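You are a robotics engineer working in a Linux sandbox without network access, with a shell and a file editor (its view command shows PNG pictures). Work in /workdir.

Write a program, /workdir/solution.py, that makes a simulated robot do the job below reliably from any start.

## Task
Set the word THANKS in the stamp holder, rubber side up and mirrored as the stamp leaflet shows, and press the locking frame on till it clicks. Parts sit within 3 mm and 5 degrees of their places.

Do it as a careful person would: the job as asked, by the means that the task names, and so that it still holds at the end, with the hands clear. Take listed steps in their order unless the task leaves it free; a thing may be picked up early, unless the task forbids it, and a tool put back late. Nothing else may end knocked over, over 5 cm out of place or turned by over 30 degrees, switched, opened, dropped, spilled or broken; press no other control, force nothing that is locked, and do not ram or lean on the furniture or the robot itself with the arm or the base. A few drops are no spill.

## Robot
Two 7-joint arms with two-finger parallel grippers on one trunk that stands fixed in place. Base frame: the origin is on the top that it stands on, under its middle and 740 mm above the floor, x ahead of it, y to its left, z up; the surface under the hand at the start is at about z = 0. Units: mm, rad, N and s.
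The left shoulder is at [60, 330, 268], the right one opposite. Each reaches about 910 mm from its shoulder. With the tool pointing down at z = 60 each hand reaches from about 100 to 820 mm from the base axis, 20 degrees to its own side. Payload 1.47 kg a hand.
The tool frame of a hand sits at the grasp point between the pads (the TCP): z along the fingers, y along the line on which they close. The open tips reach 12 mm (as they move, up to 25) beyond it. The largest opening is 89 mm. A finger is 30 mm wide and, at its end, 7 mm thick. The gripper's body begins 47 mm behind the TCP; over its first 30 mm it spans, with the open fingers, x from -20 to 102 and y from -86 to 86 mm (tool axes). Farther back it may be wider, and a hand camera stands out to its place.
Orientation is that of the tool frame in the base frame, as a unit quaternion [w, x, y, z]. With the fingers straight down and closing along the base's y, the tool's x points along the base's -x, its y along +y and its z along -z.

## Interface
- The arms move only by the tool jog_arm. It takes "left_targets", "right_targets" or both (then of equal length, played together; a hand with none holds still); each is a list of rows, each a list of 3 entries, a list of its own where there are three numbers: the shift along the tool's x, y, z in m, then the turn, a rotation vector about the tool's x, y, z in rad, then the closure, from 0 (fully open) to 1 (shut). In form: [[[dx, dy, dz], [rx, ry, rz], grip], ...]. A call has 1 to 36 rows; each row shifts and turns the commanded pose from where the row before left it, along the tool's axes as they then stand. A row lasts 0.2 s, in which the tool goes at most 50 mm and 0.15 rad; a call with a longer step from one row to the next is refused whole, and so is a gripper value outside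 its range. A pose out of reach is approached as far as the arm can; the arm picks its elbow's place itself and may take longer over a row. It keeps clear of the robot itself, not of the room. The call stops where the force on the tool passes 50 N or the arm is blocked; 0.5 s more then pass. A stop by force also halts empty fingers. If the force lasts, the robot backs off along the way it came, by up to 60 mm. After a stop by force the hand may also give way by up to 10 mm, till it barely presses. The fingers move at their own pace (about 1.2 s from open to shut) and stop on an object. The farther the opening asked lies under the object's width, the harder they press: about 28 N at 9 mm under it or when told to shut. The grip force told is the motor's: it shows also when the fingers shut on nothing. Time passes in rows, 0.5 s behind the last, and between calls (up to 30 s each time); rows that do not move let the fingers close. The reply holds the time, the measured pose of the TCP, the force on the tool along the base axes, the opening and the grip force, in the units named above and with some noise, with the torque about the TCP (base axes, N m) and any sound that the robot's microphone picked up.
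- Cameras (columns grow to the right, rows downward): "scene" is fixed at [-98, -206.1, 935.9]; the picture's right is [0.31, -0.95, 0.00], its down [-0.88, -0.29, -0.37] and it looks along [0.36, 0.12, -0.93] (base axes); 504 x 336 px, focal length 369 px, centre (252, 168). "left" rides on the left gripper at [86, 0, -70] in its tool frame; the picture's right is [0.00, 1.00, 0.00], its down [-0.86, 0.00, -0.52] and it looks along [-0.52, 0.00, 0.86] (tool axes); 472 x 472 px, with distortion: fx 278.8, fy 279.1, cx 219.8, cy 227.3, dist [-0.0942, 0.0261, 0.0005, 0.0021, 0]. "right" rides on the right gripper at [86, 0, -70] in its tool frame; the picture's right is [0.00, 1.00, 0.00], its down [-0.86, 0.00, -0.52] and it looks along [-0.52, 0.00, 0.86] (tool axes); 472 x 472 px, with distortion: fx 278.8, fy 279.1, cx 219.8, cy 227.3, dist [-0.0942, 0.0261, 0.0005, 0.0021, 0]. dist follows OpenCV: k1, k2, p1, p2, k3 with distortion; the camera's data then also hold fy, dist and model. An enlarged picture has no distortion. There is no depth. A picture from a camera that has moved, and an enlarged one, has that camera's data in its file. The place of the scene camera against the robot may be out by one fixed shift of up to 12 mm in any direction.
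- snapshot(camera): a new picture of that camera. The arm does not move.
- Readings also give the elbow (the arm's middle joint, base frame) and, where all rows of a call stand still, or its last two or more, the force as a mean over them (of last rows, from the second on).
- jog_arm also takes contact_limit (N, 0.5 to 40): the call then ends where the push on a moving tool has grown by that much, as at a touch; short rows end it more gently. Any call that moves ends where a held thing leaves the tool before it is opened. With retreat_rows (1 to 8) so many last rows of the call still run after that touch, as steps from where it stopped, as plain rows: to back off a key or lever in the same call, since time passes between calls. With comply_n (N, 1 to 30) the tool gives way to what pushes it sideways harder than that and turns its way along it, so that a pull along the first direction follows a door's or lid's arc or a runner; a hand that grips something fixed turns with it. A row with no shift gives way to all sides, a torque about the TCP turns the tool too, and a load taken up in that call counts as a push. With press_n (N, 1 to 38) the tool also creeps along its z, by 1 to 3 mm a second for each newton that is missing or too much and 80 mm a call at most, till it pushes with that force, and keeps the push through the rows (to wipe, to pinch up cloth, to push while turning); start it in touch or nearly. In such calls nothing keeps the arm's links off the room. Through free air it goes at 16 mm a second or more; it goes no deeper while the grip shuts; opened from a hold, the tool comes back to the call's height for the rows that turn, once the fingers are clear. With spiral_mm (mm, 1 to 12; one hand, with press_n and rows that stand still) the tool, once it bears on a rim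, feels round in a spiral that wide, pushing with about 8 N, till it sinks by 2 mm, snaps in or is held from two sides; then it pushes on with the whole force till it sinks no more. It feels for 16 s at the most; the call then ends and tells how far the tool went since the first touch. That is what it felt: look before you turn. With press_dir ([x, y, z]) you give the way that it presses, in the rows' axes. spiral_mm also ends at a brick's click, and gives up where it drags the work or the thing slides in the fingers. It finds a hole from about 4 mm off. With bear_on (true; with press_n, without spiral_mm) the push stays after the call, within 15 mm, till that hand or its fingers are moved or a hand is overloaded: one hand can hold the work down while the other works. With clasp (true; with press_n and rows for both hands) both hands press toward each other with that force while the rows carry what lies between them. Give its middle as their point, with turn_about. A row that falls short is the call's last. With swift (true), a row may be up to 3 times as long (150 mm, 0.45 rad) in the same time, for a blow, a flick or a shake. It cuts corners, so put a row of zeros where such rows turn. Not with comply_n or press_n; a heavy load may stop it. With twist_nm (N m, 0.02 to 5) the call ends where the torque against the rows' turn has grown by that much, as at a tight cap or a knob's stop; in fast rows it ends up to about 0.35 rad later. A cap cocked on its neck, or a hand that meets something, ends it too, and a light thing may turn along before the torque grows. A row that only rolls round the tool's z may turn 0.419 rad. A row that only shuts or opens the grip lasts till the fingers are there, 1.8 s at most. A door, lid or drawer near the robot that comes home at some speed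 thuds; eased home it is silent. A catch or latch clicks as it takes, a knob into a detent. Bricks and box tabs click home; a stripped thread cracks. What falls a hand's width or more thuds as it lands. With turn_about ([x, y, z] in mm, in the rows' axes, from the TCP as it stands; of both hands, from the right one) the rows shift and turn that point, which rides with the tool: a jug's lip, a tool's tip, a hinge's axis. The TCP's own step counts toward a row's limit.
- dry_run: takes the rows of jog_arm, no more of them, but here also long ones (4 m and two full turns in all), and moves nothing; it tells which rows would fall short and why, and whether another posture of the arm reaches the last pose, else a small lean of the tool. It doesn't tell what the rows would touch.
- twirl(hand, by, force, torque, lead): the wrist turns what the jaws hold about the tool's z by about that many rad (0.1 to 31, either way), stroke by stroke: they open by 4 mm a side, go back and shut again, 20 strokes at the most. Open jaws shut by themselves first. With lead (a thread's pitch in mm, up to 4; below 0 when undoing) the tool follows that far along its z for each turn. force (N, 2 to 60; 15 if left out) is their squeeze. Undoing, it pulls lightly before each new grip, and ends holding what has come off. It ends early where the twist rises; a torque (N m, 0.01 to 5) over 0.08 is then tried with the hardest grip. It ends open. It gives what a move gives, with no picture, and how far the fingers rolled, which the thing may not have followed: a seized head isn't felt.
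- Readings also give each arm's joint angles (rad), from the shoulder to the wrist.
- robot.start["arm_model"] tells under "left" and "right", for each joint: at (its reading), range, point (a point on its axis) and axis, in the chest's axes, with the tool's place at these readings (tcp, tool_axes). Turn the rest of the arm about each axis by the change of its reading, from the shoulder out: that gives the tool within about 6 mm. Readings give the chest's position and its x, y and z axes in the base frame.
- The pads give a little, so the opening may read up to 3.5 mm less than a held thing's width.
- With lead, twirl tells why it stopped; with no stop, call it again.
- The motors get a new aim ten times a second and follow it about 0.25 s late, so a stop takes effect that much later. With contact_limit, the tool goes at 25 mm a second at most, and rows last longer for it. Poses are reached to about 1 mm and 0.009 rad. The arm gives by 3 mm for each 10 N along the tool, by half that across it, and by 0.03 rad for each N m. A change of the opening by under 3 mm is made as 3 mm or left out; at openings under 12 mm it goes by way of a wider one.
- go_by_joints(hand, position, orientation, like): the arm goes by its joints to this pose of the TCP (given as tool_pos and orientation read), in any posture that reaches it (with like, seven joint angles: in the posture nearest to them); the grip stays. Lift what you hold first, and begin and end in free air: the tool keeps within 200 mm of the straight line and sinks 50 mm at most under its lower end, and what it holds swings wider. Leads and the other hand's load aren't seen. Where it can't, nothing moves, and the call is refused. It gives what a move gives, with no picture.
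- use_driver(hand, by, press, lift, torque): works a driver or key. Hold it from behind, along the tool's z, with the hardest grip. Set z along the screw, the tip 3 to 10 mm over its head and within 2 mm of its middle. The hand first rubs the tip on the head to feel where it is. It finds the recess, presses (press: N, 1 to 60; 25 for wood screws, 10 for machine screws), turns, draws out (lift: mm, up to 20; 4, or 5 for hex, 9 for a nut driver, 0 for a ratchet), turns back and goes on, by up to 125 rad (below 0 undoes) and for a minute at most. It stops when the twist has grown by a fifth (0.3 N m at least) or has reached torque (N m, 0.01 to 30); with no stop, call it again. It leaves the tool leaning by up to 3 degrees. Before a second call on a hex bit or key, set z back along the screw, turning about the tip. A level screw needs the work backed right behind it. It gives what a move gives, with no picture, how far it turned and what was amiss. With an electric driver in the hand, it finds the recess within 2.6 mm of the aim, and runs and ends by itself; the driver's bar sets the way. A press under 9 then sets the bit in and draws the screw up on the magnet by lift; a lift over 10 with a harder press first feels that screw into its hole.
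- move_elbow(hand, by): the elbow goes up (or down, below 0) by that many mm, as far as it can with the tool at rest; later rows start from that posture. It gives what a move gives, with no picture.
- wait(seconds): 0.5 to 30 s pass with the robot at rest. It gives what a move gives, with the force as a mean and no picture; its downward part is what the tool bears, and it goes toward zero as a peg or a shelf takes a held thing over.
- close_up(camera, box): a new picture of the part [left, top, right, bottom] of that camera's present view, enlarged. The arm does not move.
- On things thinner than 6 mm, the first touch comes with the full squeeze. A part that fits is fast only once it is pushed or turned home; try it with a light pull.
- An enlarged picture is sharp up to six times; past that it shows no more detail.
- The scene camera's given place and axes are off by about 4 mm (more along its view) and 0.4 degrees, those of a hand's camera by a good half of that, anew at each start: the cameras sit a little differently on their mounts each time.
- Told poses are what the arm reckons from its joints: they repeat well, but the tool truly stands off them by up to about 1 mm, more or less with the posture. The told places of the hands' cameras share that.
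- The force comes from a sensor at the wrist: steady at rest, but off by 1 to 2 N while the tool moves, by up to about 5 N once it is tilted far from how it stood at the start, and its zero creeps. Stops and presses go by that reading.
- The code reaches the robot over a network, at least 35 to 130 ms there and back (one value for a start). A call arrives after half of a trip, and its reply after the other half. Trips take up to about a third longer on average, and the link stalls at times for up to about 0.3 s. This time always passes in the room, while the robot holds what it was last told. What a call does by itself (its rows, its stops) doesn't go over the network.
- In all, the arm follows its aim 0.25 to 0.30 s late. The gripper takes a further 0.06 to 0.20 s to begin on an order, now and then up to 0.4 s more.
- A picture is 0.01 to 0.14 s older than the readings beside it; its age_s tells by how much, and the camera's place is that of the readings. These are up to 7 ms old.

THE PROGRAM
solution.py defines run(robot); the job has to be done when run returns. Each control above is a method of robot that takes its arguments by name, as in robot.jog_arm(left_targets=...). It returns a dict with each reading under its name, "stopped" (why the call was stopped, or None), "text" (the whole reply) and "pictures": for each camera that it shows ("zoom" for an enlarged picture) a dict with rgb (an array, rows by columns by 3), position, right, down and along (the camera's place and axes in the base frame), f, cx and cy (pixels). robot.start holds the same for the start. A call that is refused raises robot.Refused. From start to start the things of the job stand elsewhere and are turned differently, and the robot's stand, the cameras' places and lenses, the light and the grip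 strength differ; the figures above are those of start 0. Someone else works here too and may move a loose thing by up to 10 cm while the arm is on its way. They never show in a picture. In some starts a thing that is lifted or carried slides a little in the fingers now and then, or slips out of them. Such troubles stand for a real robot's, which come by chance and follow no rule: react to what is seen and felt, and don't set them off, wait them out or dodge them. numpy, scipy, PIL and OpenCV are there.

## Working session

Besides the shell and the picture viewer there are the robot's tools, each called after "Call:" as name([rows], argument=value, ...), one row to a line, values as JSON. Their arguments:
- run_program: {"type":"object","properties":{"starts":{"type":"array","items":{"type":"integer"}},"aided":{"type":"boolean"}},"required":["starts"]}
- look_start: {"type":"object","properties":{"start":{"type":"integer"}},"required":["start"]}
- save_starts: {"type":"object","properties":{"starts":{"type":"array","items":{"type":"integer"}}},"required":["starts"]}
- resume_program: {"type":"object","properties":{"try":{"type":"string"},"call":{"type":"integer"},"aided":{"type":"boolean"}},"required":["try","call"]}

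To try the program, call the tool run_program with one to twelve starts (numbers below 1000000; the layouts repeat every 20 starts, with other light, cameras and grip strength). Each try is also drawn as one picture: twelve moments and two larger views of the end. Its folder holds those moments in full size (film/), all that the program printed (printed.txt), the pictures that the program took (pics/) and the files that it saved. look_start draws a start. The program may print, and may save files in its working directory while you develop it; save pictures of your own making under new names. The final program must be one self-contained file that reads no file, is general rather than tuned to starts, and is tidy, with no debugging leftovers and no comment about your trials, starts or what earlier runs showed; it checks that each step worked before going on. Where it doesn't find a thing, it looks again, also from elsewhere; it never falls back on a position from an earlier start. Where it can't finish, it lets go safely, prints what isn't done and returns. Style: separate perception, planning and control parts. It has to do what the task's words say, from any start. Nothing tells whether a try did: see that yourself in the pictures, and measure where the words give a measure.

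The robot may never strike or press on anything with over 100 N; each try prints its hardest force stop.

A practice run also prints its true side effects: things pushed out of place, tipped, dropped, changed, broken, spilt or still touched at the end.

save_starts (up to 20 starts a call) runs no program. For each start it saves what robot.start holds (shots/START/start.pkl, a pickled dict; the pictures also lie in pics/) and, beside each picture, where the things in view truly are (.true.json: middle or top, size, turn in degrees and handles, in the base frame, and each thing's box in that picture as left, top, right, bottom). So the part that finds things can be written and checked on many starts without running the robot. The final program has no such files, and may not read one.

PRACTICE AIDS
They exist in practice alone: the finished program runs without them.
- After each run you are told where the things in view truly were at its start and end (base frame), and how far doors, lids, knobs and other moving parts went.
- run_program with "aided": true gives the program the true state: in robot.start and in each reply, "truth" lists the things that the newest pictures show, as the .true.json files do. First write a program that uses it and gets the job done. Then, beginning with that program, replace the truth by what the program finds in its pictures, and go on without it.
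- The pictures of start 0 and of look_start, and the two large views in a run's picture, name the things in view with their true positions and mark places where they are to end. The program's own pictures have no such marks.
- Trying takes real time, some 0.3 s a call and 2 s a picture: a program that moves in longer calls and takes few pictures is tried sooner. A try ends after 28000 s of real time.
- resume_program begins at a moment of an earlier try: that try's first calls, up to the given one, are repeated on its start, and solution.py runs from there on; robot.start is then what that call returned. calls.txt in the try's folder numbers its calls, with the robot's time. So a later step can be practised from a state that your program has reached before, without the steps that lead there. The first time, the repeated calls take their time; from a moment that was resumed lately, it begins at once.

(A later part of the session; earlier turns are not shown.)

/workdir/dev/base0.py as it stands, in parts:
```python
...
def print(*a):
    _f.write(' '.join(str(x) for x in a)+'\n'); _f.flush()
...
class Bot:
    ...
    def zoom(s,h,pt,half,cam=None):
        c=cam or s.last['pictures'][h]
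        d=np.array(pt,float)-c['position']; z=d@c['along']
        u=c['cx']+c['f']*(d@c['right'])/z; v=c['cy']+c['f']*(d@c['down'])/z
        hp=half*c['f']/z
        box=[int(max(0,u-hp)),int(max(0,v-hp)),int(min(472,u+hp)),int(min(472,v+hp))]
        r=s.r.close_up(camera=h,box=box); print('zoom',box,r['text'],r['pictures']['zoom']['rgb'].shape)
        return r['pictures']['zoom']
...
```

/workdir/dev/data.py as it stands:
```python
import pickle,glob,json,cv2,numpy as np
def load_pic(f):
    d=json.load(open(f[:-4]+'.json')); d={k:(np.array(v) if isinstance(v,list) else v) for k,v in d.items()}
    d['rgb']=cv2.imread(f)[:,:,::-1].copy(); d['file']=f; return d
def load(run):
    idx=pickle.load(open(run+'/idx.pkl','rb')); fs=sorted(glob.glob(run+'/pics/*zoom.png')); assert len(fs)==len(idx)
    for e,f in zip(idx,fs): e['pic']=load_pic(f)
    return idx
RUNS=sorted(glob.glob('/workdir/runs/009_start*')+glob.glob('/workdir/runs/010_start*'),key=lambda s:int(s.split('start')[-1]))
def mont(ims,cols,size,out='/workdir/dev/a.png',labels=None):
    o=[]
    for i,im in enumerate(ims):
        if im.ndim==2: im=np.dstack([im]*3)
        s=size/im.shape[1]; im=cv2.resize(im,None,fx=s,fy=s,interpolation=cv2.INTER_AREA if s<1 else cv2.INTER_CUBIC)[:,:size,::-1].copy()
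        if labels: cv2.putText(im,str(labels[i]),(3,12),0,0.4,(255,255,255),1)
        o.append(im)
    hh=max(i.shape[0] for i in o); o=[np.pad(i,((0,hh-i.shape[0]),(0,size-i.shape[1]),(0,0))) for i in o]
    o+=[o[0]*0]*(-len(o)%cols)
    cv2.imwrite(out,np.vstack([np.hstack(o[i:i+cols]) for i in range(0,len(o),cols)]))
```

View /workdir/dev/a.png

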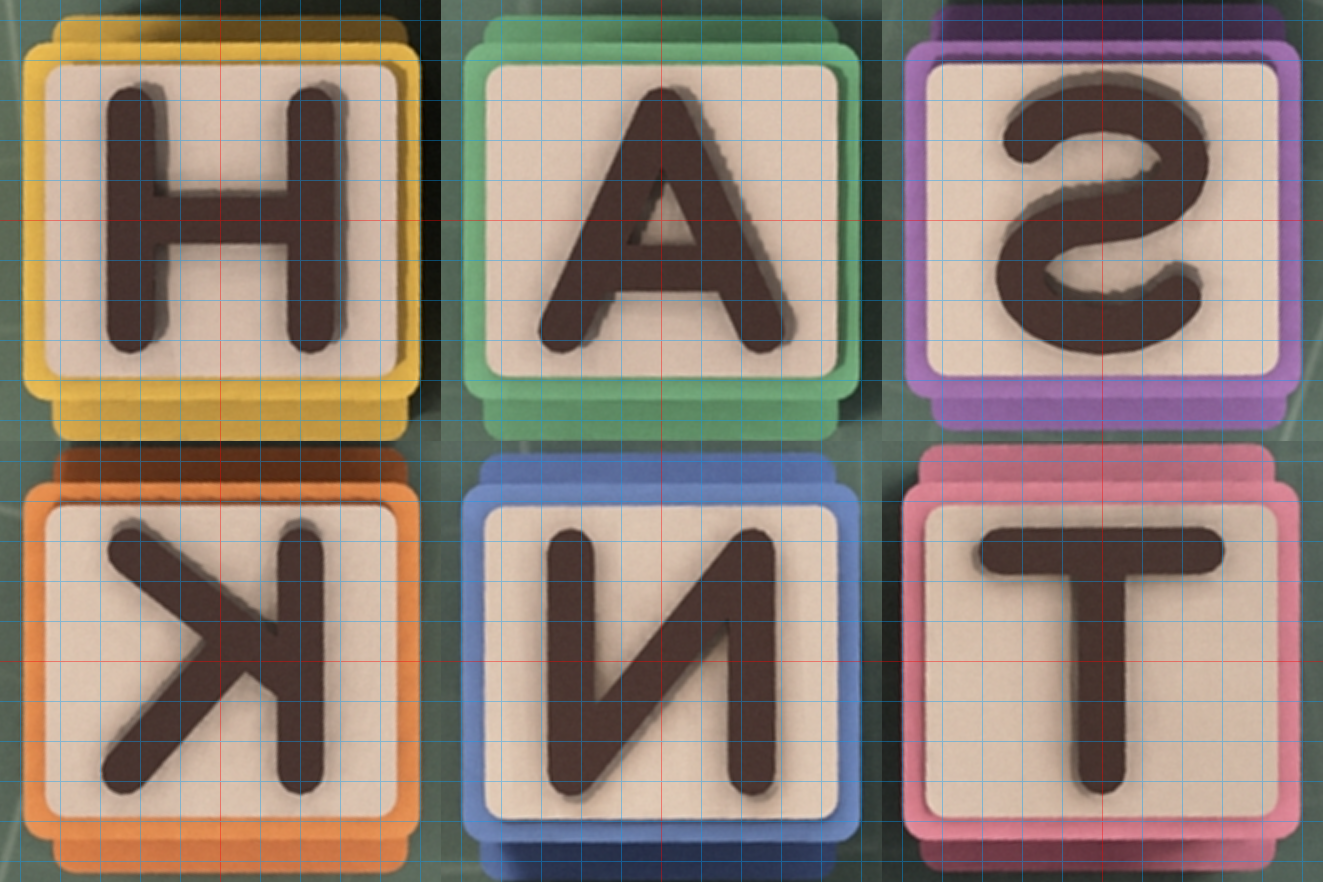

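```bash
cd /workdir/dev; mkdir -p src; cat > src/p1_base.py <<'E'
"""Set THANKS in the stamp holder, mirrored as the leaflet shows, and click the locking frame on.

Parts of the program: geometry, the kit, perception, planning, control, the job.
Lengths are in mm, angles in rad, poses are 4 x 4 matrices in the base frame.
"""
import itertools
import re
from dataclasses import dataclass, field

import cv2
import numpy as np
from scipy.optimize import least_squares
from scipy.spatial.transform import Rotation

# ======================================================================================
# Geometry
# ======================================================================================

X, Y, Z = np.eye(3)
DEG = np.pi / 180


def turn(vector):
    return Rotation.from_rotvec(vector).as_matrix()


def turn_vector(matrix):
    return Rotation.from_matrix(matrix[:3, :3]).as_rotvec()


def pose(axes=None, at=(0, 0, 0)):
    result = np.eye(4)
    if axes is not None:
        result[:3, :3] = axes
    result[:3, 3] = at
    return result


def level_pose(x, y, z, yaw):
    return pose(turn(Z * yaw), (x, y, z))


def shifted(start, shift):
    return pose(start[:3, :3], start[:3, 3] + shift)


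def inverse(a):
    return pose(a[:3, :3].T, -a[:3, :3].T @ a[:3, 3])


def apply(a, points):
    return np.asarray(points, float) @ a[:3, :3].T + a[:3, 3]


def unit(vector):
    return vector / (np.linalg.norm(vector, axis=-1, keepdims=True) + 1e-12)


def wrap(angle):
    return (angle + np.pi) % (2 * np.pi) - np.pi


def heading(vector):
    return float(np.arctan2(vector[1], vector[0]))


def angle_between(a, b):
    return float(np.arccos(np.clip(unit(a) @ unit(b), -1, 1)))


def gap(a, b):
    """Distance and angle between two poses."""
    return np.linalg.norm(a[:3, 3] - b[:3, 3]), np.linalg.norm(turn_vector(inverse(a) @ b))


class Box:
    """A cuboid, given by two corners in a frame of its own."""

    def __init__(self, low, high, frame=None):
        low, high = np.array(low, float), np.array(high, float)
        self.half = np.abs(high - low) / 2
        self.pose = (np.eye(4) if frame is None else frame) @ pose(at=(low + high) / 2)

    def placed(self, frame, grown=0.0):
        return Box(-self.half - grown, self.half + grown, frame @ self.pose)

    def distance(self, points):
        excess = np.abs(apply(inverse(self.pose), points)) - self.half
        return np.linalg.norm(np.maximum(excess, 0), axis=-1) + np.minimum(excess.max(-1), 0)

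    def hides(self, points, eye):
        """Whether the box lies between the eye and each point."""
        local = inverse(self.pose)
        start = apply(local, points)
        way = apply(local, eye) - start
        way[np.abs(way) < 1e-9] = 1e-9
        a, b = (-self.half - start) / way, (self.half - start) / way
        enter, leave = np.minimum(a, b).max(-1), np.maximum(a, b).min(-1)
        return (enter < leave) & (leave > 0) & (enter < 1)

    def corners(self):
        return apply(self.pose, np.array(list(itertools.product((-1, 1), repeat=3))) * self.half)

    def skin(self, step):
        """Points on the surface, at most a step apart."""
        ticks = [np.linspace(-h, h, int(np.ceil(2 * h / step)) + 1) for h in self.half]
        grid = np.stack(np.meshgrid(*ticks), -1).reshape(-1, 3)
        return apply(self.pose, grid[(np.abs(grid) > self.half - 1e-6).any(1)])


class Shape:
    """A solid as boxes, and as the edges that a camera sees of it.

    Each edge point has a direction and the normals of the two faces that meet in it. It shows when
    the number of these faces that look at the eye lies in its range.
    """

    RIDGE, OUTLINE, GROOVE = (1, 2), (1, 1), (2, 2)

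    def __init__(self, step):
        self.step = step
        self.boxes = []
        self.table = np.zeros((0, 14))

    def line(self, start, end, face_a, face_b, shows):
        start, end = np.array(start, float), np.array(end, float)
        count = max(2, int(round(np.linalg.norm(end - start) / self.step)))
        points = start + np.outer((np.arange(count) + 0.5) / count, end - start)
        rest = np.r_[unit(end - start), face_a, face_b, shows]
        self.table = np.vstack([self.table, np.hstack([points, np.tile(rest, (count, 1))])])

    def ring(self, half, z, radius, face, shows, middle=(0, 0), sides=(X, -X, Y, -Y), outward=1):
        """The straight parts of a level rectangle with rounded corners."""
        half = np.r_[half, 0]
        for side in sides:
            along = np.cross(Z, side)
            centre = np.r_[middle, z] + side * half
            reach = along * (np.abs(along) @ half - radius - 0.3)
            self.line(centre - reach, centre + reach, face, outward * side, shows)

    def uprights(self, half, low, high, radius, middle=(0, 0)):
        """The outlines of the four rounded upright corners of a prism."""
        for angle in (np.arange(12) + 0.5) * np.pi / 6:
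            out, before, after = (turn(Z * (angle + d)) @ X for d in (0, -np.pi / 12, np.pi / 12))
            foot = np.r_[middle, 0] + np.sign(out) * (np.r_[half, 0] - radius) * (1, 1, 0) + radius * out
            self.line(foot + Z * (low + 0.5), foot + Z * (high - 0.5), before, after, self.OUTLINE)

    def block(self, half, low, high, middle=(0, 0)):
        self.boxes.append(Box(np.r_[np.subtract(middle, half), low], np.r_[np.add(middle, half), high]))

    def edges_seen(self, eye, self_hiding=True):
        """Points and directions of the edges that show from an eye given in the shape's frame."""
        points = self.table[:, :3]
        view = eye - points
        facing = sum(np.einsum('ij,ij->i', self.table[:, k:k + 3], view) > 0 for k in (6, 9))
        rows = self.table[(facing >= self.table[:, 12]) & (facing <= self.table[:, 13])]
        if self_hiding:
            lifted = rows[:, :3] + 0.1 * (rows[:, 6:9] + rows[:, 9:12])
            for box in self.boxes:
                clear = ~box.placed(np.eye(4), -0.45).hides(lifted, eye)
                rows, lifted = rows[clear], lifted[clear]
        return rows[:, :3], rows[:, 3:6]

    def solids(self, at, grown=0.0):
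        return [box.placed(at, grown) for box in self.boxes]


# ======================================================================================
# The kit
# ======================================================================================
# Each part's frame lies in the middle of its underside, z up. A peg's letter has its top
# toward +y. The holder's x runs along the row toward the word's first letter.

WORD = 'THANKS'
MAT_TOP = 10.0
PEG_FOOT, PEG_BODY, PEG_PAD = (10.0, 12.0), (10.0, 9.0), (8.8, 7.8)
PEG_SHOULDER, PEG_BODY_TOP, PEG_PAD_TOP, PEG_HEIGHT = 12.0, 34.0, 35.0, 36.0
HOLDER_HALF, HOLDER_HEIGHT = (84.0, 23.0), 22.0
POCKET_HALF, POCKET_PITCH, POCKET_DEPTH = (10.3, 12.3), 23.1, 12.0
FRAME_HALF, FRAME_WINDOW = (88.0, 23.0), (68.3, 9.5)
FRAME_TAB, FRAME_HEIGHT = 10.0, 16.0
LEAFLET_HALF_WIDTH, LEAFLET_LENGTH, LEAFLET_LEAN = 210.0, 300.0, 28 * DEG

STROKE_WIDTH = 2.35
_S_HALF = [(-3.9, 3.9), (-2.2, 5.2), (0, 5.5), (2.4, 5.1), (3.8, 3.9), (4.1, 2.6), (3.0, 1.0), (0, 0)]
STROKES = {
    'T': [[(-5, 5.5), (5, 5.5)], [(0, 5.5), (0, -5.5)]],
    'H': [[(-4.5, -5.5), (-4.5, 5.5)], [(4.5, -5.5), (4.5, 5.5)], [(-4.5, 0), (4.5, 0)]],
    'A': [[(-5, -5.5), (0, 5.5), (5, -5.5)], [(-3.5, -2.4), (3.5, -2.4)]],
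    'N': [[(-4.5, 5.5), (-4.5, -5.5), (4.5, 5.5), (4.5, -5.5)]],
    'K': [[(4, -5.5), (4, 5.5)], [(4, -0.8), (-4.5, 5.5)], [(1.2, 1.1), (-4.7, -5.5)]],
    'S': [_S_HALF, [(-x, -y) for x, y in _S_HALF]],
}
SAME_UPSIDE_DOWN = 'HNS'


def pocket_x(index):
    return (2.5 - index) * POCKET_PITCH


def make_peg():
    shape = Shape(1.0)
    shape.block(PEG_FOOT, 0, PEG_SHOULDER)
    shape.block(PEG_BODY, PEG_SHOULDER, PEG_BODY_TOP)
    shape.block(PEG_PAD, PEG_BODY_TOP, PEG_HEIGHT - 0.5)
    shape.ring(PEG_FOOT, 0, 1.2, -Z, Shape.RIDGE)
    shape.ring(PEG_FOOT, PEG_SHOULDER, 1.2, Z, Shape.RIDGE, sides=(Y, -Y))
    shape.ring(PEG_BODY, PEG_SHOULDER, 1.2, Z, Shape.GROOVE, sides=(Y, -Y))
    shape.ring(PEG_BODY, PEG_BODY_TOP, 1.2, Z, Shape.RIDGE)
    shape.ring(PEG_PAD, PEG_BODY_TOP, 1.0, Z, Shape.GROOVE)
    shape.ring(PEG_PAD, PEG_PAD_TOP, 1.0, Z, Shape.OUTLINE)
    shape.uprights(PEG_FOOT, 0, PEG_SHOULDER, 1.2)
    shape.uprights(PEG_BODY, PEG_SHOULDER, PEG_BODY_TOP, 1.2)
    return shape


def make_holder():
    shape = Shape(2.0)
    shape.block(HOLDER_HALF, 0, HOLDER_HEIGHT)
    shape.ring(HOLDER_HALF, HOLDER_HEIGHT, 3.0, Z, Shape.RIDGE)
    for index in range(len(WORD)):
        shape.ring(POCKET_HALF, HOLDER_HEIGHT, 0.5, Z, Shape.RIDGE, (pocket_x(index), 0), outward=-1)
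    return shape


def make_frame():
    shape = Shape(2.0)
    rail = (FRAME_HALF[1] - FRAME_WINDOW[1]) / 2
    end = (FRAME_HALF[0] - FRAME_WINDOW[0]) / 2
    for sign in (-1, 1):
        shape.block((FRAME_HALF[0], rail), FRAME_TAB, FRAME_HEIGHT, (0, sign * (FRAME_HALF[1] - rail)))
        shape.block((end, FRAME_HALF[1]), FRAME_TAB, FRAME_HEIGHT, (sign * (FRAME_HALF[0] - end), 0))
        shape.block((1.8, 13), 0, FRAME_TAB, (sign * (FRAME_HALF[0] - 1.8), 0))
    shape.ring(FRAME_HALF, FRAME_HEIGHT, 3.0, Z, Shape.RIDGE)
    shape.ring(FRAME_HALF, FRAME_TAB, 3.0, -Z, Shape.OUTLINE)
    shape.ring(FRAME_WINDOW, FRAME_HEIGHT, 0.5, Z, Shape.RIDGE, outward=-1)
    shape.ring(FRAME_WINDOW, FRAME_TAB, 0.5, -Z, Shape.OUTLINE, outward=-1)
    return shape


PEG, HOLDER, FRAME = make_peg(), make_holder(), make_frame()
PEG_MIDDLE = np.array([0, 0, PEG_HEIGHT / 2])
E
cat > src/p2_fit.py <<'E'


# ======================================================================================
# Perception
# ======================================================================================

class View:
    """An undistorted picture with the pose of its camera."""

    def __init__(self, picture, mount_fix=np.eye(4), balance=np.ones(3), blockers=()):
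        axes = np.stack([picture['right'], picture['down'], picture['along']], 1)
        self.told = pose(Rotation.from_matrix(axes).as_matrix(), picture['position'])
        self.pose = self.told @ mount_fix
        self.f = float(picture['f'])
        self.centre = np.array([picture['cx'], picture['cy']], float) - 0.5
        self.rgb = np.asarray(picture['rgb'], np.float32) * np.float32(balance)
        self.smooth = cv2.GaussianBlur(self.rgb, (0, 0), 1.1)
        self.size = np.array(self.rgb.shape[1::-1])
        self.blockers = list(blockers)

    @property
    def eye(self):
        return self.pose[:3, 3]

    def project(self, points):
        local = apply(inverse(self.pose), points)
        return self.centre + self.f * local[..., :2] / np.maximum(local[..., 2:], 1e-3)

    def scale(self, point):
        """Pixels per mm at a point."""
        return self.f / max(apply(inverse(self.pose), point)[2], 1.0)

    def rays(self, pixels):
        flat = (np.asarray(pixels, float) - self.centre) / self.f
        return np.concatenate([flat, np.ones_like(flat[..., :1])], -1) @ self.pose[:3, :3].T

    def on_level(self, pixels, z):
        rays = self.rays(pixels)
        return self.eye + rays * (z - self.eye[2]) / np.minimum(rays[..., 2:], -1e-3)

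    def shows(self, points, margin=3, blockers=()):
        pixels = self.project(points)
        seen = ((pixels >= margin) & (pixels <= self.size - 1 - margin)).all(-1)
        for box in [*self.blockers, *blockers]:
            seen &= ~box.hides(points, self.eye)
        return seen


def sample(image, pixels):
    """Values of an image at an array of positions with two leading axes."""
    pixels = np.asarray(pixels, np.float32)
    return cv2.remap(image, pixels[..., 0], pixels[..., 1], cv2.INTER_LINEAR, borderMode=cv2.BORDER_REPLICATE)


@dataclass
class Matches:
    """Edge points of a shape, and the edges of a picture that they were matched with."""
    points: np.ndarray
    normals: np.ndarray
    targets: np.ndarray
    strength: np.ndarray

    def misses(self, view, at):
        return np.einsum('ij,ij->i', view.project(apply(at, self.points)) - self.targets, self.normals)


def match_edges(view, shape, at, reach, blockers=()):
    """For each visible edge point, the best edge of the picture within a reach (mm) across it."""
    points, directions = shape.edges_seen(apply(inverse(at), view.eye))
    seen = view.shows(apply(at, points), blockers=blockers)
    points, directions = points[seen], directions[seen]
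    if len(points) < 4:
        return Matches(points[:0], np.zeros((0, 2)), np.zeros((0, 2)), np.zeros(0))
    pixels = view.project(apply(at, points))
    along = unit(view.project(apply(at, points + 0.2 * directions)) - pixels)
    normals = along[:, ::-1] * (1, -1)
    span = max(2.0, reach * view.scale(apply(at, points.mean(0))))
    steps = np.arange(-int(span) - 3, int(span) + 4)
    across = pixels[:, None] + steps[None, :, None] * normals[:, None]
    profile = sum(sample(view.smooth, across + side * along[:, None]) for side in (-2, 0, 2)) / 3
    slope = np.linalg.norm(profile[:, 2:] - profile[:, :-2], axis=-1) / 2
    before, here, after = slope[:, :-2], slope[:, 1:-1], slope[:, 2:]
    steps = steps[2:-2]
    rating = np.where((here >= before) & (here > after), here, 0) * np.exp(-0.5 * (steps / (0.7 * span)) ** 2)
    rows, best = np.arange(len(points)), rating.argmax(1)
    a, b, c = before[rows, best], here[rows, best], after[rows, best]
    offset = steps[best] + np.clip(0.5 * (a - c) / np.minimum(a - 2 * b + c, -1e-6), -0.5, 0.5)
    strength = np.where(rating[rows, best] > 0, b, 0)
    return Matches(points, normals, pixels + offset[:, None] * normals, strength)


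@dataclass
class Fit:
    """A fitted pose, the share of the visible edge that the pictures confirm, and the fit's looseness."""
    pose: np.ndarray
    support: float
    count: int
    spread: np.ndarray = field(default_factory=lambda: np.full(6, np.inf))


ON_LEVEL = (20, 20, 0.01, 1e-4, 1e-4, 0.5)
EDGE_FAINT, EDGE_CLEAR = 1.5, 5.0


def edge_weight(strength):
    return np.clip((strength - EDGE_FAINT) / (EDGE_CLEAR - EDGE_FAINT), 0, 1)


def fit_pose(views, shape, start, freedom=ON_LEVEL, reaches=(2.5, 1.5, 0.8, 0.5), axes=np.eye(3), blockers=(),
             expected=None):
    """Move a shape till its edges lie on those of the views.

    freedom tells how far it may shift along and turn about the given axes from the expected pose.
    """
    middle = shape.table[:, :3].mean(0)
    expected = start if expected is None else expected
    stiffness = np.diag(1 / np.square(freedom))
    at, spread = start.copy(), np.full(6, np.inf)
    for reach in reaches:
        found = [(view, match_edges(view, shape, at, reach, blockers)) for view in views]
        found = [(view, m) for view, m in found if len(m.points)]
        if not found:
            return Fit(start, 0.0, 0)
        for _ in range(4):
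            pivot = apply(at, middle)
            drift = np.r_[axes.T @ (pivot - apply(expected, middle)),
                          axes.T @ turn_vector(at[:3, :3] @ expected[:3, :3].T)]
            normal, pull = stiffness.copy(), -stiffness @ drift
            for view, m in found:
                world = apply(at, m.points)
                local = apply(inverse(view.pose), world)
                lens = np.c_[m.normals, -np.einsum('ij,ij->i', m.normals, local[:, :2]) / local[:, 2]]
                slope = (lens * view.f / local[:, 2:]) @ view.pose[:3, :3].T
                jacobian = np.c_[slope @ axes, np.cross(world - pivot, slope) @ axes]
                miss = m.misses(view, at)
                tolerance = max(0.6, 0.25 * reach * view.scale(pivot))
                weight = edge_weight(m.strength) / (1 + (miss / tolerance) ** 2) ** 2 / (2 * tolerance) ** 2
                normal += jacobian.T @ (jacobian * weight[:, None])
                pull -= jacobian.T @ (miss * weight)
            step = np.linalg.solve(normal, pull)
            at = pose(turn(axes @ step[3:]), pivot + axes @ step[:3]) @ pose(at=-pivot) @ at
        spread = np.sqrt(np.diag(np.linalg.inv(normal)))
    agree = np.concatenate([edge_weight(m.strength) * (np.abs(m.misses(view, at)) < max(1.0, 0.2 * view.scale(pivot)))
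                            for view, m in found])
    return Fit(at, float(agree.mean()), len(agree), spread)
E
cat > build.sh <<'E'
#!/bin/bash
cd /workdir/dev; cat src/p*.py > sol.py
E
chmod +x build.sh; ./build.sh
cat >> data.py <<'E'
def overlay(view,shape,at,im=None,col=(255,0,0),blockers=(),up=2):
    import sol
    if im is None: im=cv2.resize(np.clip(view.rgb,0,255).astype('u1'),None,fx=up,fy=up,interpolation=cv2.INTER_CUBIC)
    p,_=shape.edges_seen(sol.apply(sol.inverse(at),view.eye)); w=sol.apply(at,p); w=w[view.shows(w,blockers=blockers)]
    for q in (view.project(w)+.5)*up-.5: cv2.circle(im,(int(q[0]*16),int(q[1]*16)),int(12*up),col,-1,cv2.LINE_AA,4)
    return im
def true_level(t):
    import sol
    return sol.level_pose(t['centre'][0],t['centre'][1],t['foot_top_z'][0],np.radians(t['yaw']))
NAMES=dict(T='pink',H='yellow',A='green',N='blue',K='orange',S='purple')
E
python3 - <<'E'
from data import *; from sol import *
import time
ims=[]
for r in RUNS:
    D=load(r); o=[]
    for e in D:
        if e['tag']=='calib' and e['hand']=='right':
            v=View(e['pic']); T=true_level(e['truth']['stamp holder']); t0=time.time()
            best=max((fit_pose([v],HOLDER,shifted(T,(dx,dy,0)),reaches=(3,2,1.2)) for dx in(-3,0,3) for dy in (-3,0,3)),key=lambda f:f.support)
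            f=fit_pose([v],HOLDER,best.pose,freedom=(9,9,9,.05,.05,.1),reaches=(1.5,1,.6,.5))
            m=match_edges(v,HOLDER,f.pose,.5); mi=m.misses(v,f.pose)
            o.append('%s %s s%.2f r%.2f'%((f.pose[:3,3]-T[:3,3]).round(1),(turn_vector(f.pose@inverse(T))*1000).round(0),f.support,np.median(abs(mi))))
            if len(ims)<4 and r==RUNS[1]: ims.append(overlay(v,HOLDER,f.pose))
    print(' | '.join(o))
mont(ims,2,700)
E
```

```text
[-3.8  1.8  1.2] [-14.  59.   7.] s0.74 r0.29 | [-0.9  5.3  3.4] [ 1. 10.  2.] s1.00 r0.08 | [2.  0.9 2. ] [46. 33. -2.] s0.68 r0.43 | [ 0.8 -2.5  1.9] [53.  6.  2.] s0.66 r0.37
[-1.4  2.3  0.3] [ 4.  6. -0.] s1.00 r0.15 | [1.3 1.3 0.2] [-3. -3.  2.] s1.00 r0.18 | [-0.1 -1.5  0.4] [-4. 13.  2.] s1.00 r0.16 | [-2.7 -0.2  0.2] [2. 4. 1.] s0.97 r0.19
[-0.8  3.5 -1.8] [ 2.  5. -1.] s1.00 r0.10 | [ 2.7  0.4 -2. ] [-1.  4.  2.] s1.00 r0.12 | [-0.2 -2.8 -2. ] [-3.  9.  1.] s1.00 r0.15 | [-3.6  0.6 -2.1] [-0.  7.  1.] s0.99 r0.14
[-0.2 -0.1 -1.7] [-2.  9.  2.] s1.00 r0.14 | [-0.6 -0.5 -1.5] [1. 8. 1.] s1.00 r0.16 | [-0.5  1.2 -1.4] [ 2. 13.  2.] s1.00 r0.18 | [ 0.4  0.6 -1.9] [-1.  2.  2.] s0.99 r0.19
[ 2.6 -2.1 -2.7] [-1. -1. -4.] s1.00 r0.10 | [-1.5 -3.4 -1.6] [-4. 10. -6.] s1.00 r0.10 | [-1.8  1.8 -1.8] [ 8. 15. -6.] s1.00 r0.13 | [ 2.5 -0.5 -2. ] [ 7. 18. -5.] s0.76 r0.12
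[ 1.6 -0.2 -1.9] [-0.  7.  3.] s1.00 r0.17 | [-1.1 -2.4 -0. ] [-0.  6.  3.] s1.00 r0.16 | [-3.4  0.9 -0.6] [ 3. 12.  3.] s1.00 r0.17 | [ 0.   3.2 -0.7] [3. 2. 3.] s1.00 r0.18
[ 2.2 -0.8 -0.2] [-3. -1. -4.] s1.00 r0.07 | [ 0.2 -2.2  1. ] [-6.  4. -4.] s1.00 r0.08 | [-1.  -0.5  0.6] [ 0.  3. -4.] s1.00 r0.09 | [0.5 1.2 0.6] [ 5.  2. -3.] s1.00 r0.11
[2.2 0.2 1.2] [-1.  3. -6.] s1.00 r0.07 | [ 0.5 -0.1  1.7] [-0.  8. -6.] s1.00 r0.08 | [-0.   0.6  1.7] [ 1.  6. -6.] s1.00 r0.09 | [0.9 1.3 1.5] [ 1.  3. -6.] s0.99 r0.12
[ 0.3 -1.2  4.3] [ 3. 10. -3.] s0.88 r0.17 | [-0.2  2.4  3.7] [ 2.  9. -2.] s0.99 r0.20 | [2.3 1.  4. ] [ 3. 16. -3.] s1.00 r0.24 | [ 1.9 -2.9  2.2] [55.  4. -3.] s0.63 r0.46
[-1.2  0.5 -1.7] [ 4. 10. -1.] s1.00 r0.12 | [-0.8 -1.8 -0.9] [-2.  3.  1.] s1.00 r0.12 | [-2.6  0.2 -1. ] [-4. 13.  0.] s1.00 r0.14 | [-1.6  1.2 -1.4] [ 0. 12. -0.] s0.99 r0.16
```

View /workdir/dev/a.png

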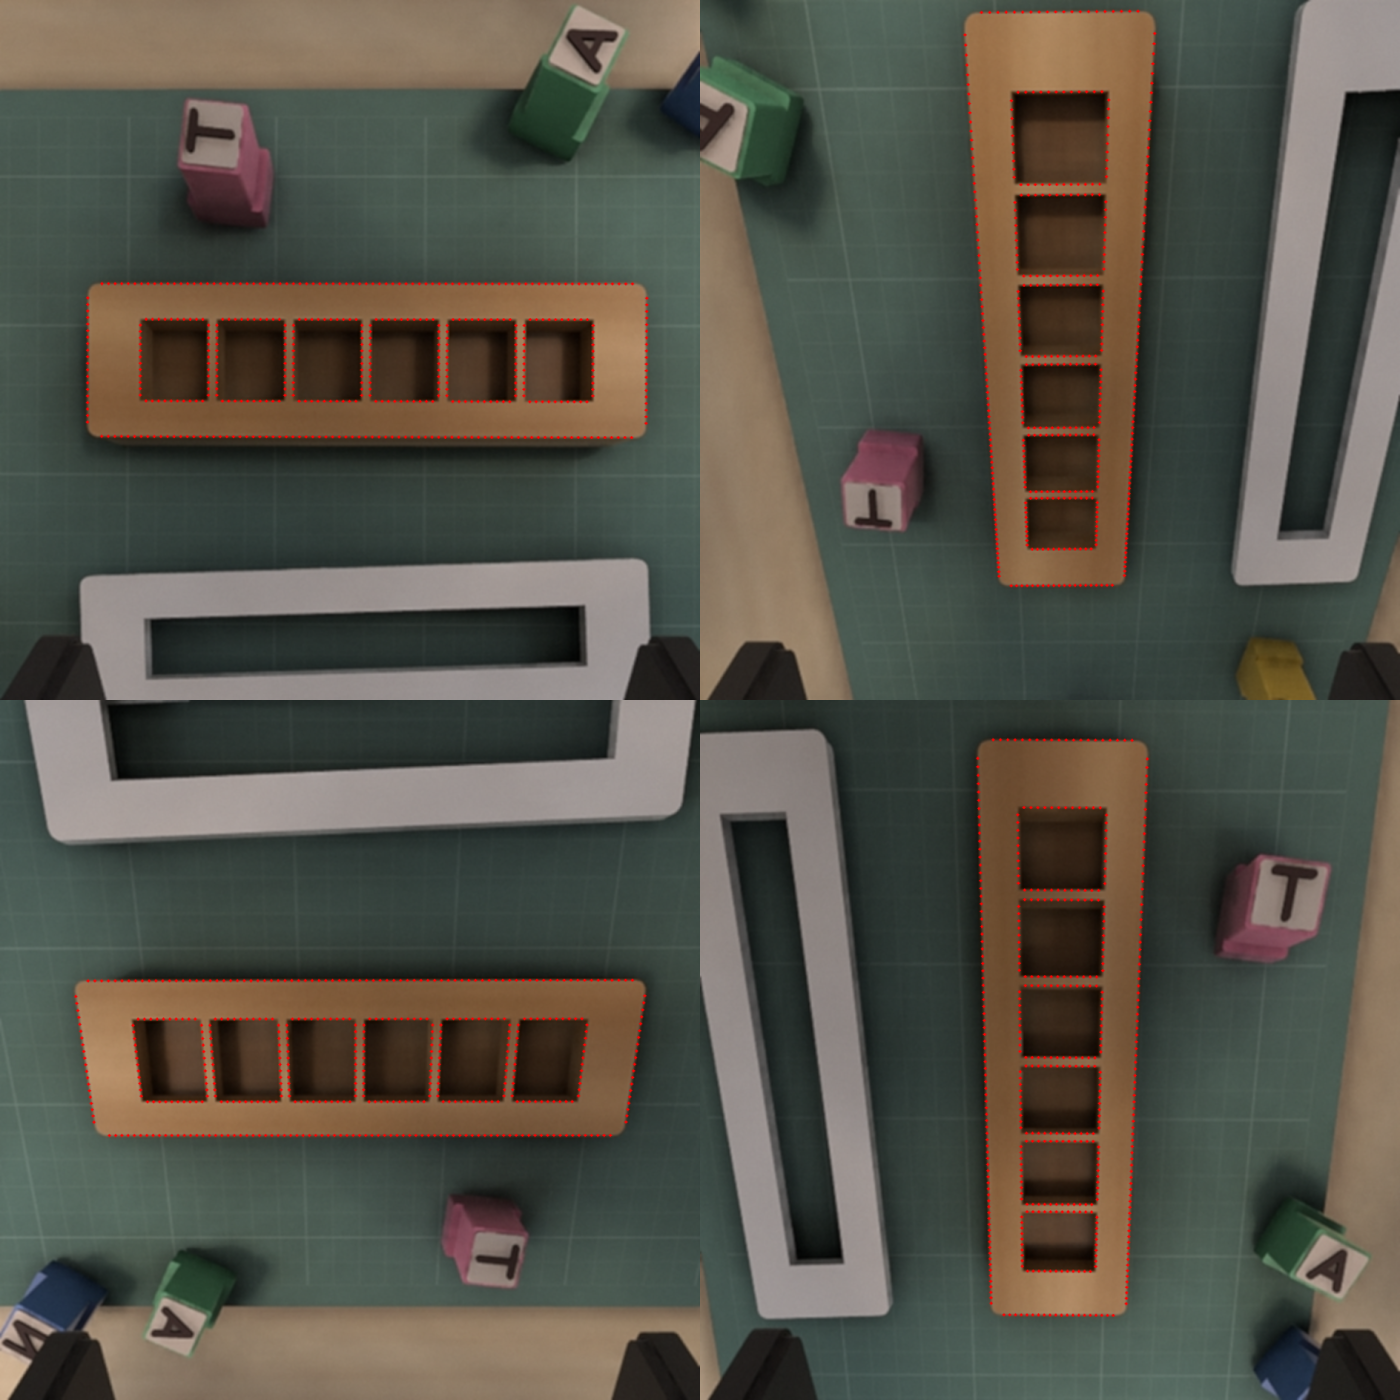

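```bash
cd /workdir/dev; python3 - <<'E'
s=open('src/p1_base.py').read()
s=s.replace('''    the number of these faces that look at the eye lies in its range.
''','''    the number of these faces that look at the eye lies in its range. With light_top, the first
    face is lighter than what lies beyond the edge.
''')
s=s.replace('''    def __init__(self, step):
        self.step = step
''','''    def __init__(self, step, light_top=False):
        self.step, self.light_top = step, light_top
''')
s=s.replace('''    def edges_seen(self, eye, self_hiding=True):
        """Points and directions of the edges that show from an eye given in the shape's frame."""''','''    def edges_seen(self, eye):
        """Points, directions and outward directions of the edges that show from an eye in the shape's frame."""''')
s=s.replace('''        if self_hiding:
            lifted = rows[:, :3] + 0.1 * (rows[:, 6:9] + rows[:, 9:12])
            for box in self.boxes:
                clear = ~box.placed(np.eye(4), -0.45).hides(lifted, eye)
                rows, lifted = rows[clear], lifted[clear]
        return rows[:, :3], rows[:, 3:6]
''','''        for box in self.boxes:
            rows = rows[~box.placed(np.eye(4), -0.45).hides(rows[:, :3], eye)]
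        return rows[:, :3], rows[:, 3:6], rows[:, 9:12]
''')
s=s.replace("shape = Shape(2.0)","shape = Shape(2.0, light_top=True)")
open('src/p1_base.py','w').write(s)
s=open('src/p2_fit.py').read()
s=s.replace('''    points, directions = shape.edges_seen(apply(inverse(at), view.eye))
    seen = view.shows(apply(at, points), blockers=blockers)
    points, directions = points[seen], directions[seen]
''','''    edges = shape.edges_seen(apply(inverse(at), view.eye))
    seen = view.shows(apply(at, edges[0]), blockers=blockers)
    points, directions, outward = (part[seen] for part in edges)
''')
s=s.replace('''    normals = along[:, ::-1] * (1, -1)
''','''    normals = along[:, ::-1] * (1, -1)
    away = view.project(apply(at, points + 0.2 * outward)) - pixels
    normals *= np.where(np.einsum('ij,ij->i', normals, away) < 0, -1, 1)[:, None]
''')
s=s.replace('''    slope = np.linalg.norm(profile[:, 2:] - profile[:, :-2], axis=-1) / 2
''','''    change = (profile[:, 2:] - profile[:, :-2]) / 2
    slope = np.linalg.norm(change, axis=-1)
    if shape.light_top:
        slope *= np.where(change[..., 0] > 0, 0.2, 1)
''')
s+='''

def solve_mount(views, fits):
    """The error of a hand camera's told pose, and the holder's pose, from views of it from several sides."""
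    found = [match_edges(view, HOLDER, fit.pose, 0.6) for view, fit in zip(views, fits)]
    mean = np.mean([fit.pose[:3, 3] for fit in fits], axis=0)
    yaw = heading(fits[0].pose[:3, 0])
    prior = np.r_[[4.0] * 3, [0.006] * 3, 1e3, 1e3, 1.0, 1.0, np.tile([0.3] * 3 + [0.0015] * 3, len(views))]

    def unpack(v):
        return pose(turn(v[3:6]), v[:3]), level_pose(mean[0] + v[6], mean[1] + v[7], MAT_TOP + v[8], yaw + v[9])

    def residuals(v):
        fix, holder = unpack(v)
        parts = [v / prior]
        for view, m, slack in zip(views, found, v[10:].reshape(-1, 6)):
            seen_at = view.pose @ inverse(view.told @ fix) @ holder @ pose(turn(slack[3:]), slack[:3])
            parts.append(np.arcsinh(m.misses(view, seen_at) / 0.5) * edge_weight(m.strength) * 0.3)
        return np.concatenate(parts)

    return unpack(least_squares(residuals, np.zeros(len(prior)), x_scale=np.minimum(prior, 1)).x)
'''
open('src/p2_fit.py','w').write(s)
s=open('data.py').read().replace("p,_=shape.edges_seen(","p,*_=shape.edges_seen("); open('data.py','w').write(s)
E
./build.sh; python3 - <<'E'
from data import *; from sol import *
import time,collections
FIX={}; res=collections.defaultdict(list); cen=[]
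for r in RUNS:
    D=load(r)
    for h in('right','left'):
        vs=[];fs=[]
        for e in D:
            if e['tag']=='calib' and e['hand']==h:
                v=View(e['pic']); T=true_level(e['truth']['stamp holder'])
                best=fit_pose([v],HOLDER,T,freedom=(9,9,3,1e-4,1e-4,.1),reaches=(7,5,3,2,1.2))
                f=fit_pose([v],HOLDER,best.pose,freedom=(9,9,9,.01,.01,.1),reaches=(1.5,1,.6,.5))
                if f.support>.8: vs.append(v); fs.append(f)
        t0=time.time(); fix,H=solve_mount(vs,fs); FIX[r,h]=fix
        es=[]
        for v,f in zip(vs,fs):
            w=v.told@fix@inverse(v.pose)@f.pose; v.pose=v.told@fix
            f=fit_pose([v],HOLDER,w,expected=H,freedom=(9,9,9,.002,.002,.1),reaches=(1,.6,.5)); es.append(f.pose[:3,3]-T[:3,3])
            if h=='right':
                m=match_edges(v,HOLDER,f.pose,.5); mi=-m.misses(v,f.pose)
                P=m.points; 
                for ax in (0,1):
                    dv=np.eye(3)[ax]; g=np.einsum('ij,ij->i',v.project(apply(f.pose,P+dv))-v.project(apply(f.pose,P)),m.normals)
                    for val in np.unique(np.round(P[:,ax],2)):
                        k=(np.abs(P[:,ax]-val)<.01)&(np.abs(g)>.8)
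                        if k.sum()>=8: res[ax,val].append(np.median(mi[k]/g[k]))
        print(r[-6:],h,len(vs),fix[:3,3].round(1),(turn_vector(fix)*1000).round(1),'H',(H[:3,3]-T[:3,3]).round(2),round(wrap(heading(H[:3,0])+np.pi/2)*1000,1),'max',np.abs(es).max(0).round(1),'%.1fs'%(time.time()-t0))
        ps=[fit_pose([View(e['pic'],fix)],HOLDER,H,reaches=(4,2,1,1)).pose[:3,3] for e in D if e['hand']==h and e['tag'] in('full','far stamp holder')]
        cen.append(ps[0]-ps[1])
pickle.dump(FIX,open('fix.pkl','wb'))
print('full-zoom',np.median(cen,0))
print(' '.join('%s%.1f:%.2f'%('xy'[k[0]],k[1],np.median(v)) for k,v in sorted(res.items()) if len(v)>10))
E
```

```text
start0 right 4 [0.7 1.8 4.5] [1.3 1.  1.2] H [-0.02  1.49  0.15] 2.2 max [0.2 1.7 0.3] 0.3s
start0 left 4 [-2.3  2.1 -0.3] [-6.   0.3  3.2] H [-1.26  1.04 -0.08] 1.4 max [1.4 1.1 0.2] 0.3s
start1 right 4 [-1.3  1.   0.8] [ 2.  -2.8 -1. ] H [-0.71  0.46 -0.15] 1.4 max [0.8 0.5 0.3] 0.3s
start1 left 4 [-0.2 -5.2  4.3] [ 3.  -3.7 -1. ] H [-0.26 -0.74 -0.02] 0.9 max [0.4 0.9 0.3] 0.3s
start2 right 4 [-2.6  0.6 -1.1] [ 0.6 -2.1 -1.2] H [-0.27  0.5  -0.7 ] 0.9 max [0.4 0.7 0.8] 0.3s
start2 left 4 [-1.5 -0.6  2.2] [-0.4 -1.7 -0.9] H [-0.26 -0.3   0.29] -1.2 max [0.4 0.4 0.5] 0.3s
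start3 right 4 [ 0.2  0.  -1.7] [-0.7  1.4  0.4] H [ 0.1   0.42 -0.  ] 1.7 max [0.2 0.7 0.3] 0.2s
start3 left 4 [-1.3 -0.9 -0.7] [5.3 4.5 3.5] H [-0.88 -0.07 -0.04] 1.3 max [1.1 0.2 0.6] 0.3s
start4 right 4 [ 1.3 -0.7 -2.6] [4.9 2.8 3. ] H [ 0.89 -0.27  0.08] -6.8 max [1.  0.5 0.3] 0.3s
start4 left 4 [ 0.9  0.1 -1. ] [-0.7 -2.2 -0.4] H [ 0.61 -0.17  0.15] -0.2 max [0.7 0.4 0.2] 0.2s
start5 right 4 [ 0.3 -2.  -1.6] [1.6 1.2 0.6] H [-0.46  0.42  0.17] 2.8 max [0.6 0.5 0.3] 0.3s
start5 left 4 [-3.2  0.9 -0.4] [-4.4 -3.2  0.9] H [-0.04 -0.11 -0.16] -0.1 max [0.2 0.2 0.3] 0.3s
start6 right 4 [-0.  -0.8  0.2] [ 4.4  1.  -0.7] H [ 0.49 -0.58 -0.02] -3.1 max [0.6 0.6 0.2] 0.3s
start6 left 4 [0.1 0.8 3.8] [ 1.4 -2.8 -0.6] H [1.43 0.5  0.22] 4.9 max [1.6 0.5 0.4] 0.3s
start7 right 4 [ 0.1 -1.2  1.3] [ 0.5  0.3 -0.2] H [ 0.86  0.37 -0.09] -5.7 max [0.9 0.4 0.1] 0.3s
start7 left 4 [ 2.5  1.6 -0.5] [ 0.6 -1.1  1.3] H [-0.13  1.38  0.08] 0.6 max [0.3 1.4 0.2] 0.3s
start8 right 4 [0.8 0.4 4. ] [0.  0.9 1. ] H [ 0.91 -0.04  0.34] -3.3 max [1.  0.1 0.4] 0.3s
start8 left 4 [-2.1  1.5  0.6] [3.8 2.7 0.7] H [0.69 0.74 0.36] -2.7 max [0.8 0.9 0.7] 0.4s
start9 right 4 [ 0.5 -0.1 -2.5] [ 1.1 -3.3 -0.6] H [-1.13  0.19  1.09] -0.4 max [1.3 0.4 1.3] 0.3s
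start9 left 4 [ 1.5  0.9 -0.4] [0.8 3.5 1.9] H [-0.59 -1.06 -0.16] -3.4 max [0.9 1.2 0.3] 0.3s
full-zoom [ 0.20959875 -0.25139876 -0.00035165]
x-84.0:0.07 x-68.0:-0.01 x-47.5:-0.15 x-45.0:0.01 x-24.4:-0.09 x-21.9:0.06 x-1.2:-0.07 x1.2:0.08 x21.9:-0.07 x24.4:0.10 x45.0:-0.01 x47.5:0.13 x68.0:0.02 x84.0:-0.09 y-23.0:-0.07 y-12.3:0.08 y12.3:-0.07 y23.0:0.05
```

```bash
cd /workdir/dev; sed -i 's/HOLDER_HALF, HOLDER_HEIGHT = (84.0, 23.0)/HOLDER_HALF, HOLDER_HEIGHT = (83.8, 23.0)/' src/p1_base.py; ./build.sh
python3 - <<'E'
from data import *; from sol import *
FIX=pickle.load(open('fix.pkl','rb'))
ims=[];lab=[];S=[]
for r in RUNS:
    for e in load(r):
        if e['tag'].startswith('hover'):
            t=e['truth'][e['tag'][6:]]
            if t['tilt']: continue
            v=View(e['pic'],FIX[r,e['hand']]); T=true_level(t)
            if v.scale(T[:3,3])<6 or not v.shows(apply(T,[[0,0,0],[0,0,36]]),40).all(): continue
            f=fit_pose([v],PEG,T,reaches=(2,1.2,.8,.5))
            f=fit_pose([v],PEG,f.pose,freedom=(9,9,1,.004,.004,.1),reaches=(.8,.5,.4))
            S.append((v,f,T))
            if len(ims)<6 and len(S)%6==0: ims.append(overlay(v,PEG,f.pose)[150:800,150:800]); lab.append('%.2f'%f.support)
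print(len(S),np.round([f.support for v,f,T in S],2))
E_=np.array([f.pose[:3,3]-T[:3,3] for v,f,T in S]); print(E_.mean(0),E_.std(0))
mont(ims,3,480,labels=lab)
# joint fit of the dimensions
names=['footx','footy','bodyx','bodyy','padx','pady','shoulder','bodytop','padtop']
M=[(v,f,match_edges(v,PEG,f.pose,.4)) for v,f,T in S if f.support>.5]
def warp(P,d):
    P=P.copy(); x,y,z=np.abs(P[:,0]),np.abs(P[:,1]),P[:,2].copy(); sx,sy=np.sign(P[:,0]),np.sign(P[:,1])
    foot=(z<11.9)|((z<12.1)&(y>11)); pad=(z>33.9)&(x<8.9)&(y<7.9); body=~foot&~pad
    for k,m in enumerate((foot,body,pad)): P[m,0]+=sx[m]*d[2*k]; P[m,1]+=sy[m]*d[2*k+1]
    P[np.abs(z-12)<.01,2]+=d[6]; P[np.abs(z-34)<.01,2]+=d[7]; P[np.abs(z-35)<.01,2]+=d[8]
    return P
def res(p):
    o=[]
    for (v,f,m),q in zip(M,p[9:].reshape(-1,6)):
        at=f.pose@pose(turn(q[3:]),q[:3]); mm=Matches(warp(m.points,p),m.normals,m.targets,m.strength)
        o+= [np.arcsinh(mm.misses(v,at)/.5)*edge_weight(m.strength)*.5,[(at[2,3]-round(f.pose[2,3]/10)*10)/.4],q[3:5]/.003]
    return np.concatenate(o)
p=least_squares(res,np.zeros(9+6*len(M)),max_nfev=8).x
print({n:round(float(b+x),2) for n,b,x in zip(names,[10,12,10,9,8.8,7.8,12,34,35],p)})
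E
```

```text
41 [0.4  0.36 0.89 0.83 0.83 0.81 0.66 0.74 0.69 0.84 0.84 0.97 0.71 0.75
 0.62 0.8  0.91 0.79 0.77 0.8  0.84 0.73 0.74 0.8  0.81 0.78 0.87 0.81
 0.85 0.82 0.91 0.24 0.92 0.86 0.83 0.85 0.98 0.86 0.82 0.32 0.86]
[ 0.08778777  0.04819739 -0.54908862] [0.71726038 0.4947673  0.46773534]
{'footx': 9.99, 'footy': 12.0, 'bodyx': 10.0, 'bodyy': 9.0, 'padx': 8.7, 'pady': 7.72, 'shoulder': 11.68, 'bodytop': 33.27, 'padtop': 34.74}
```

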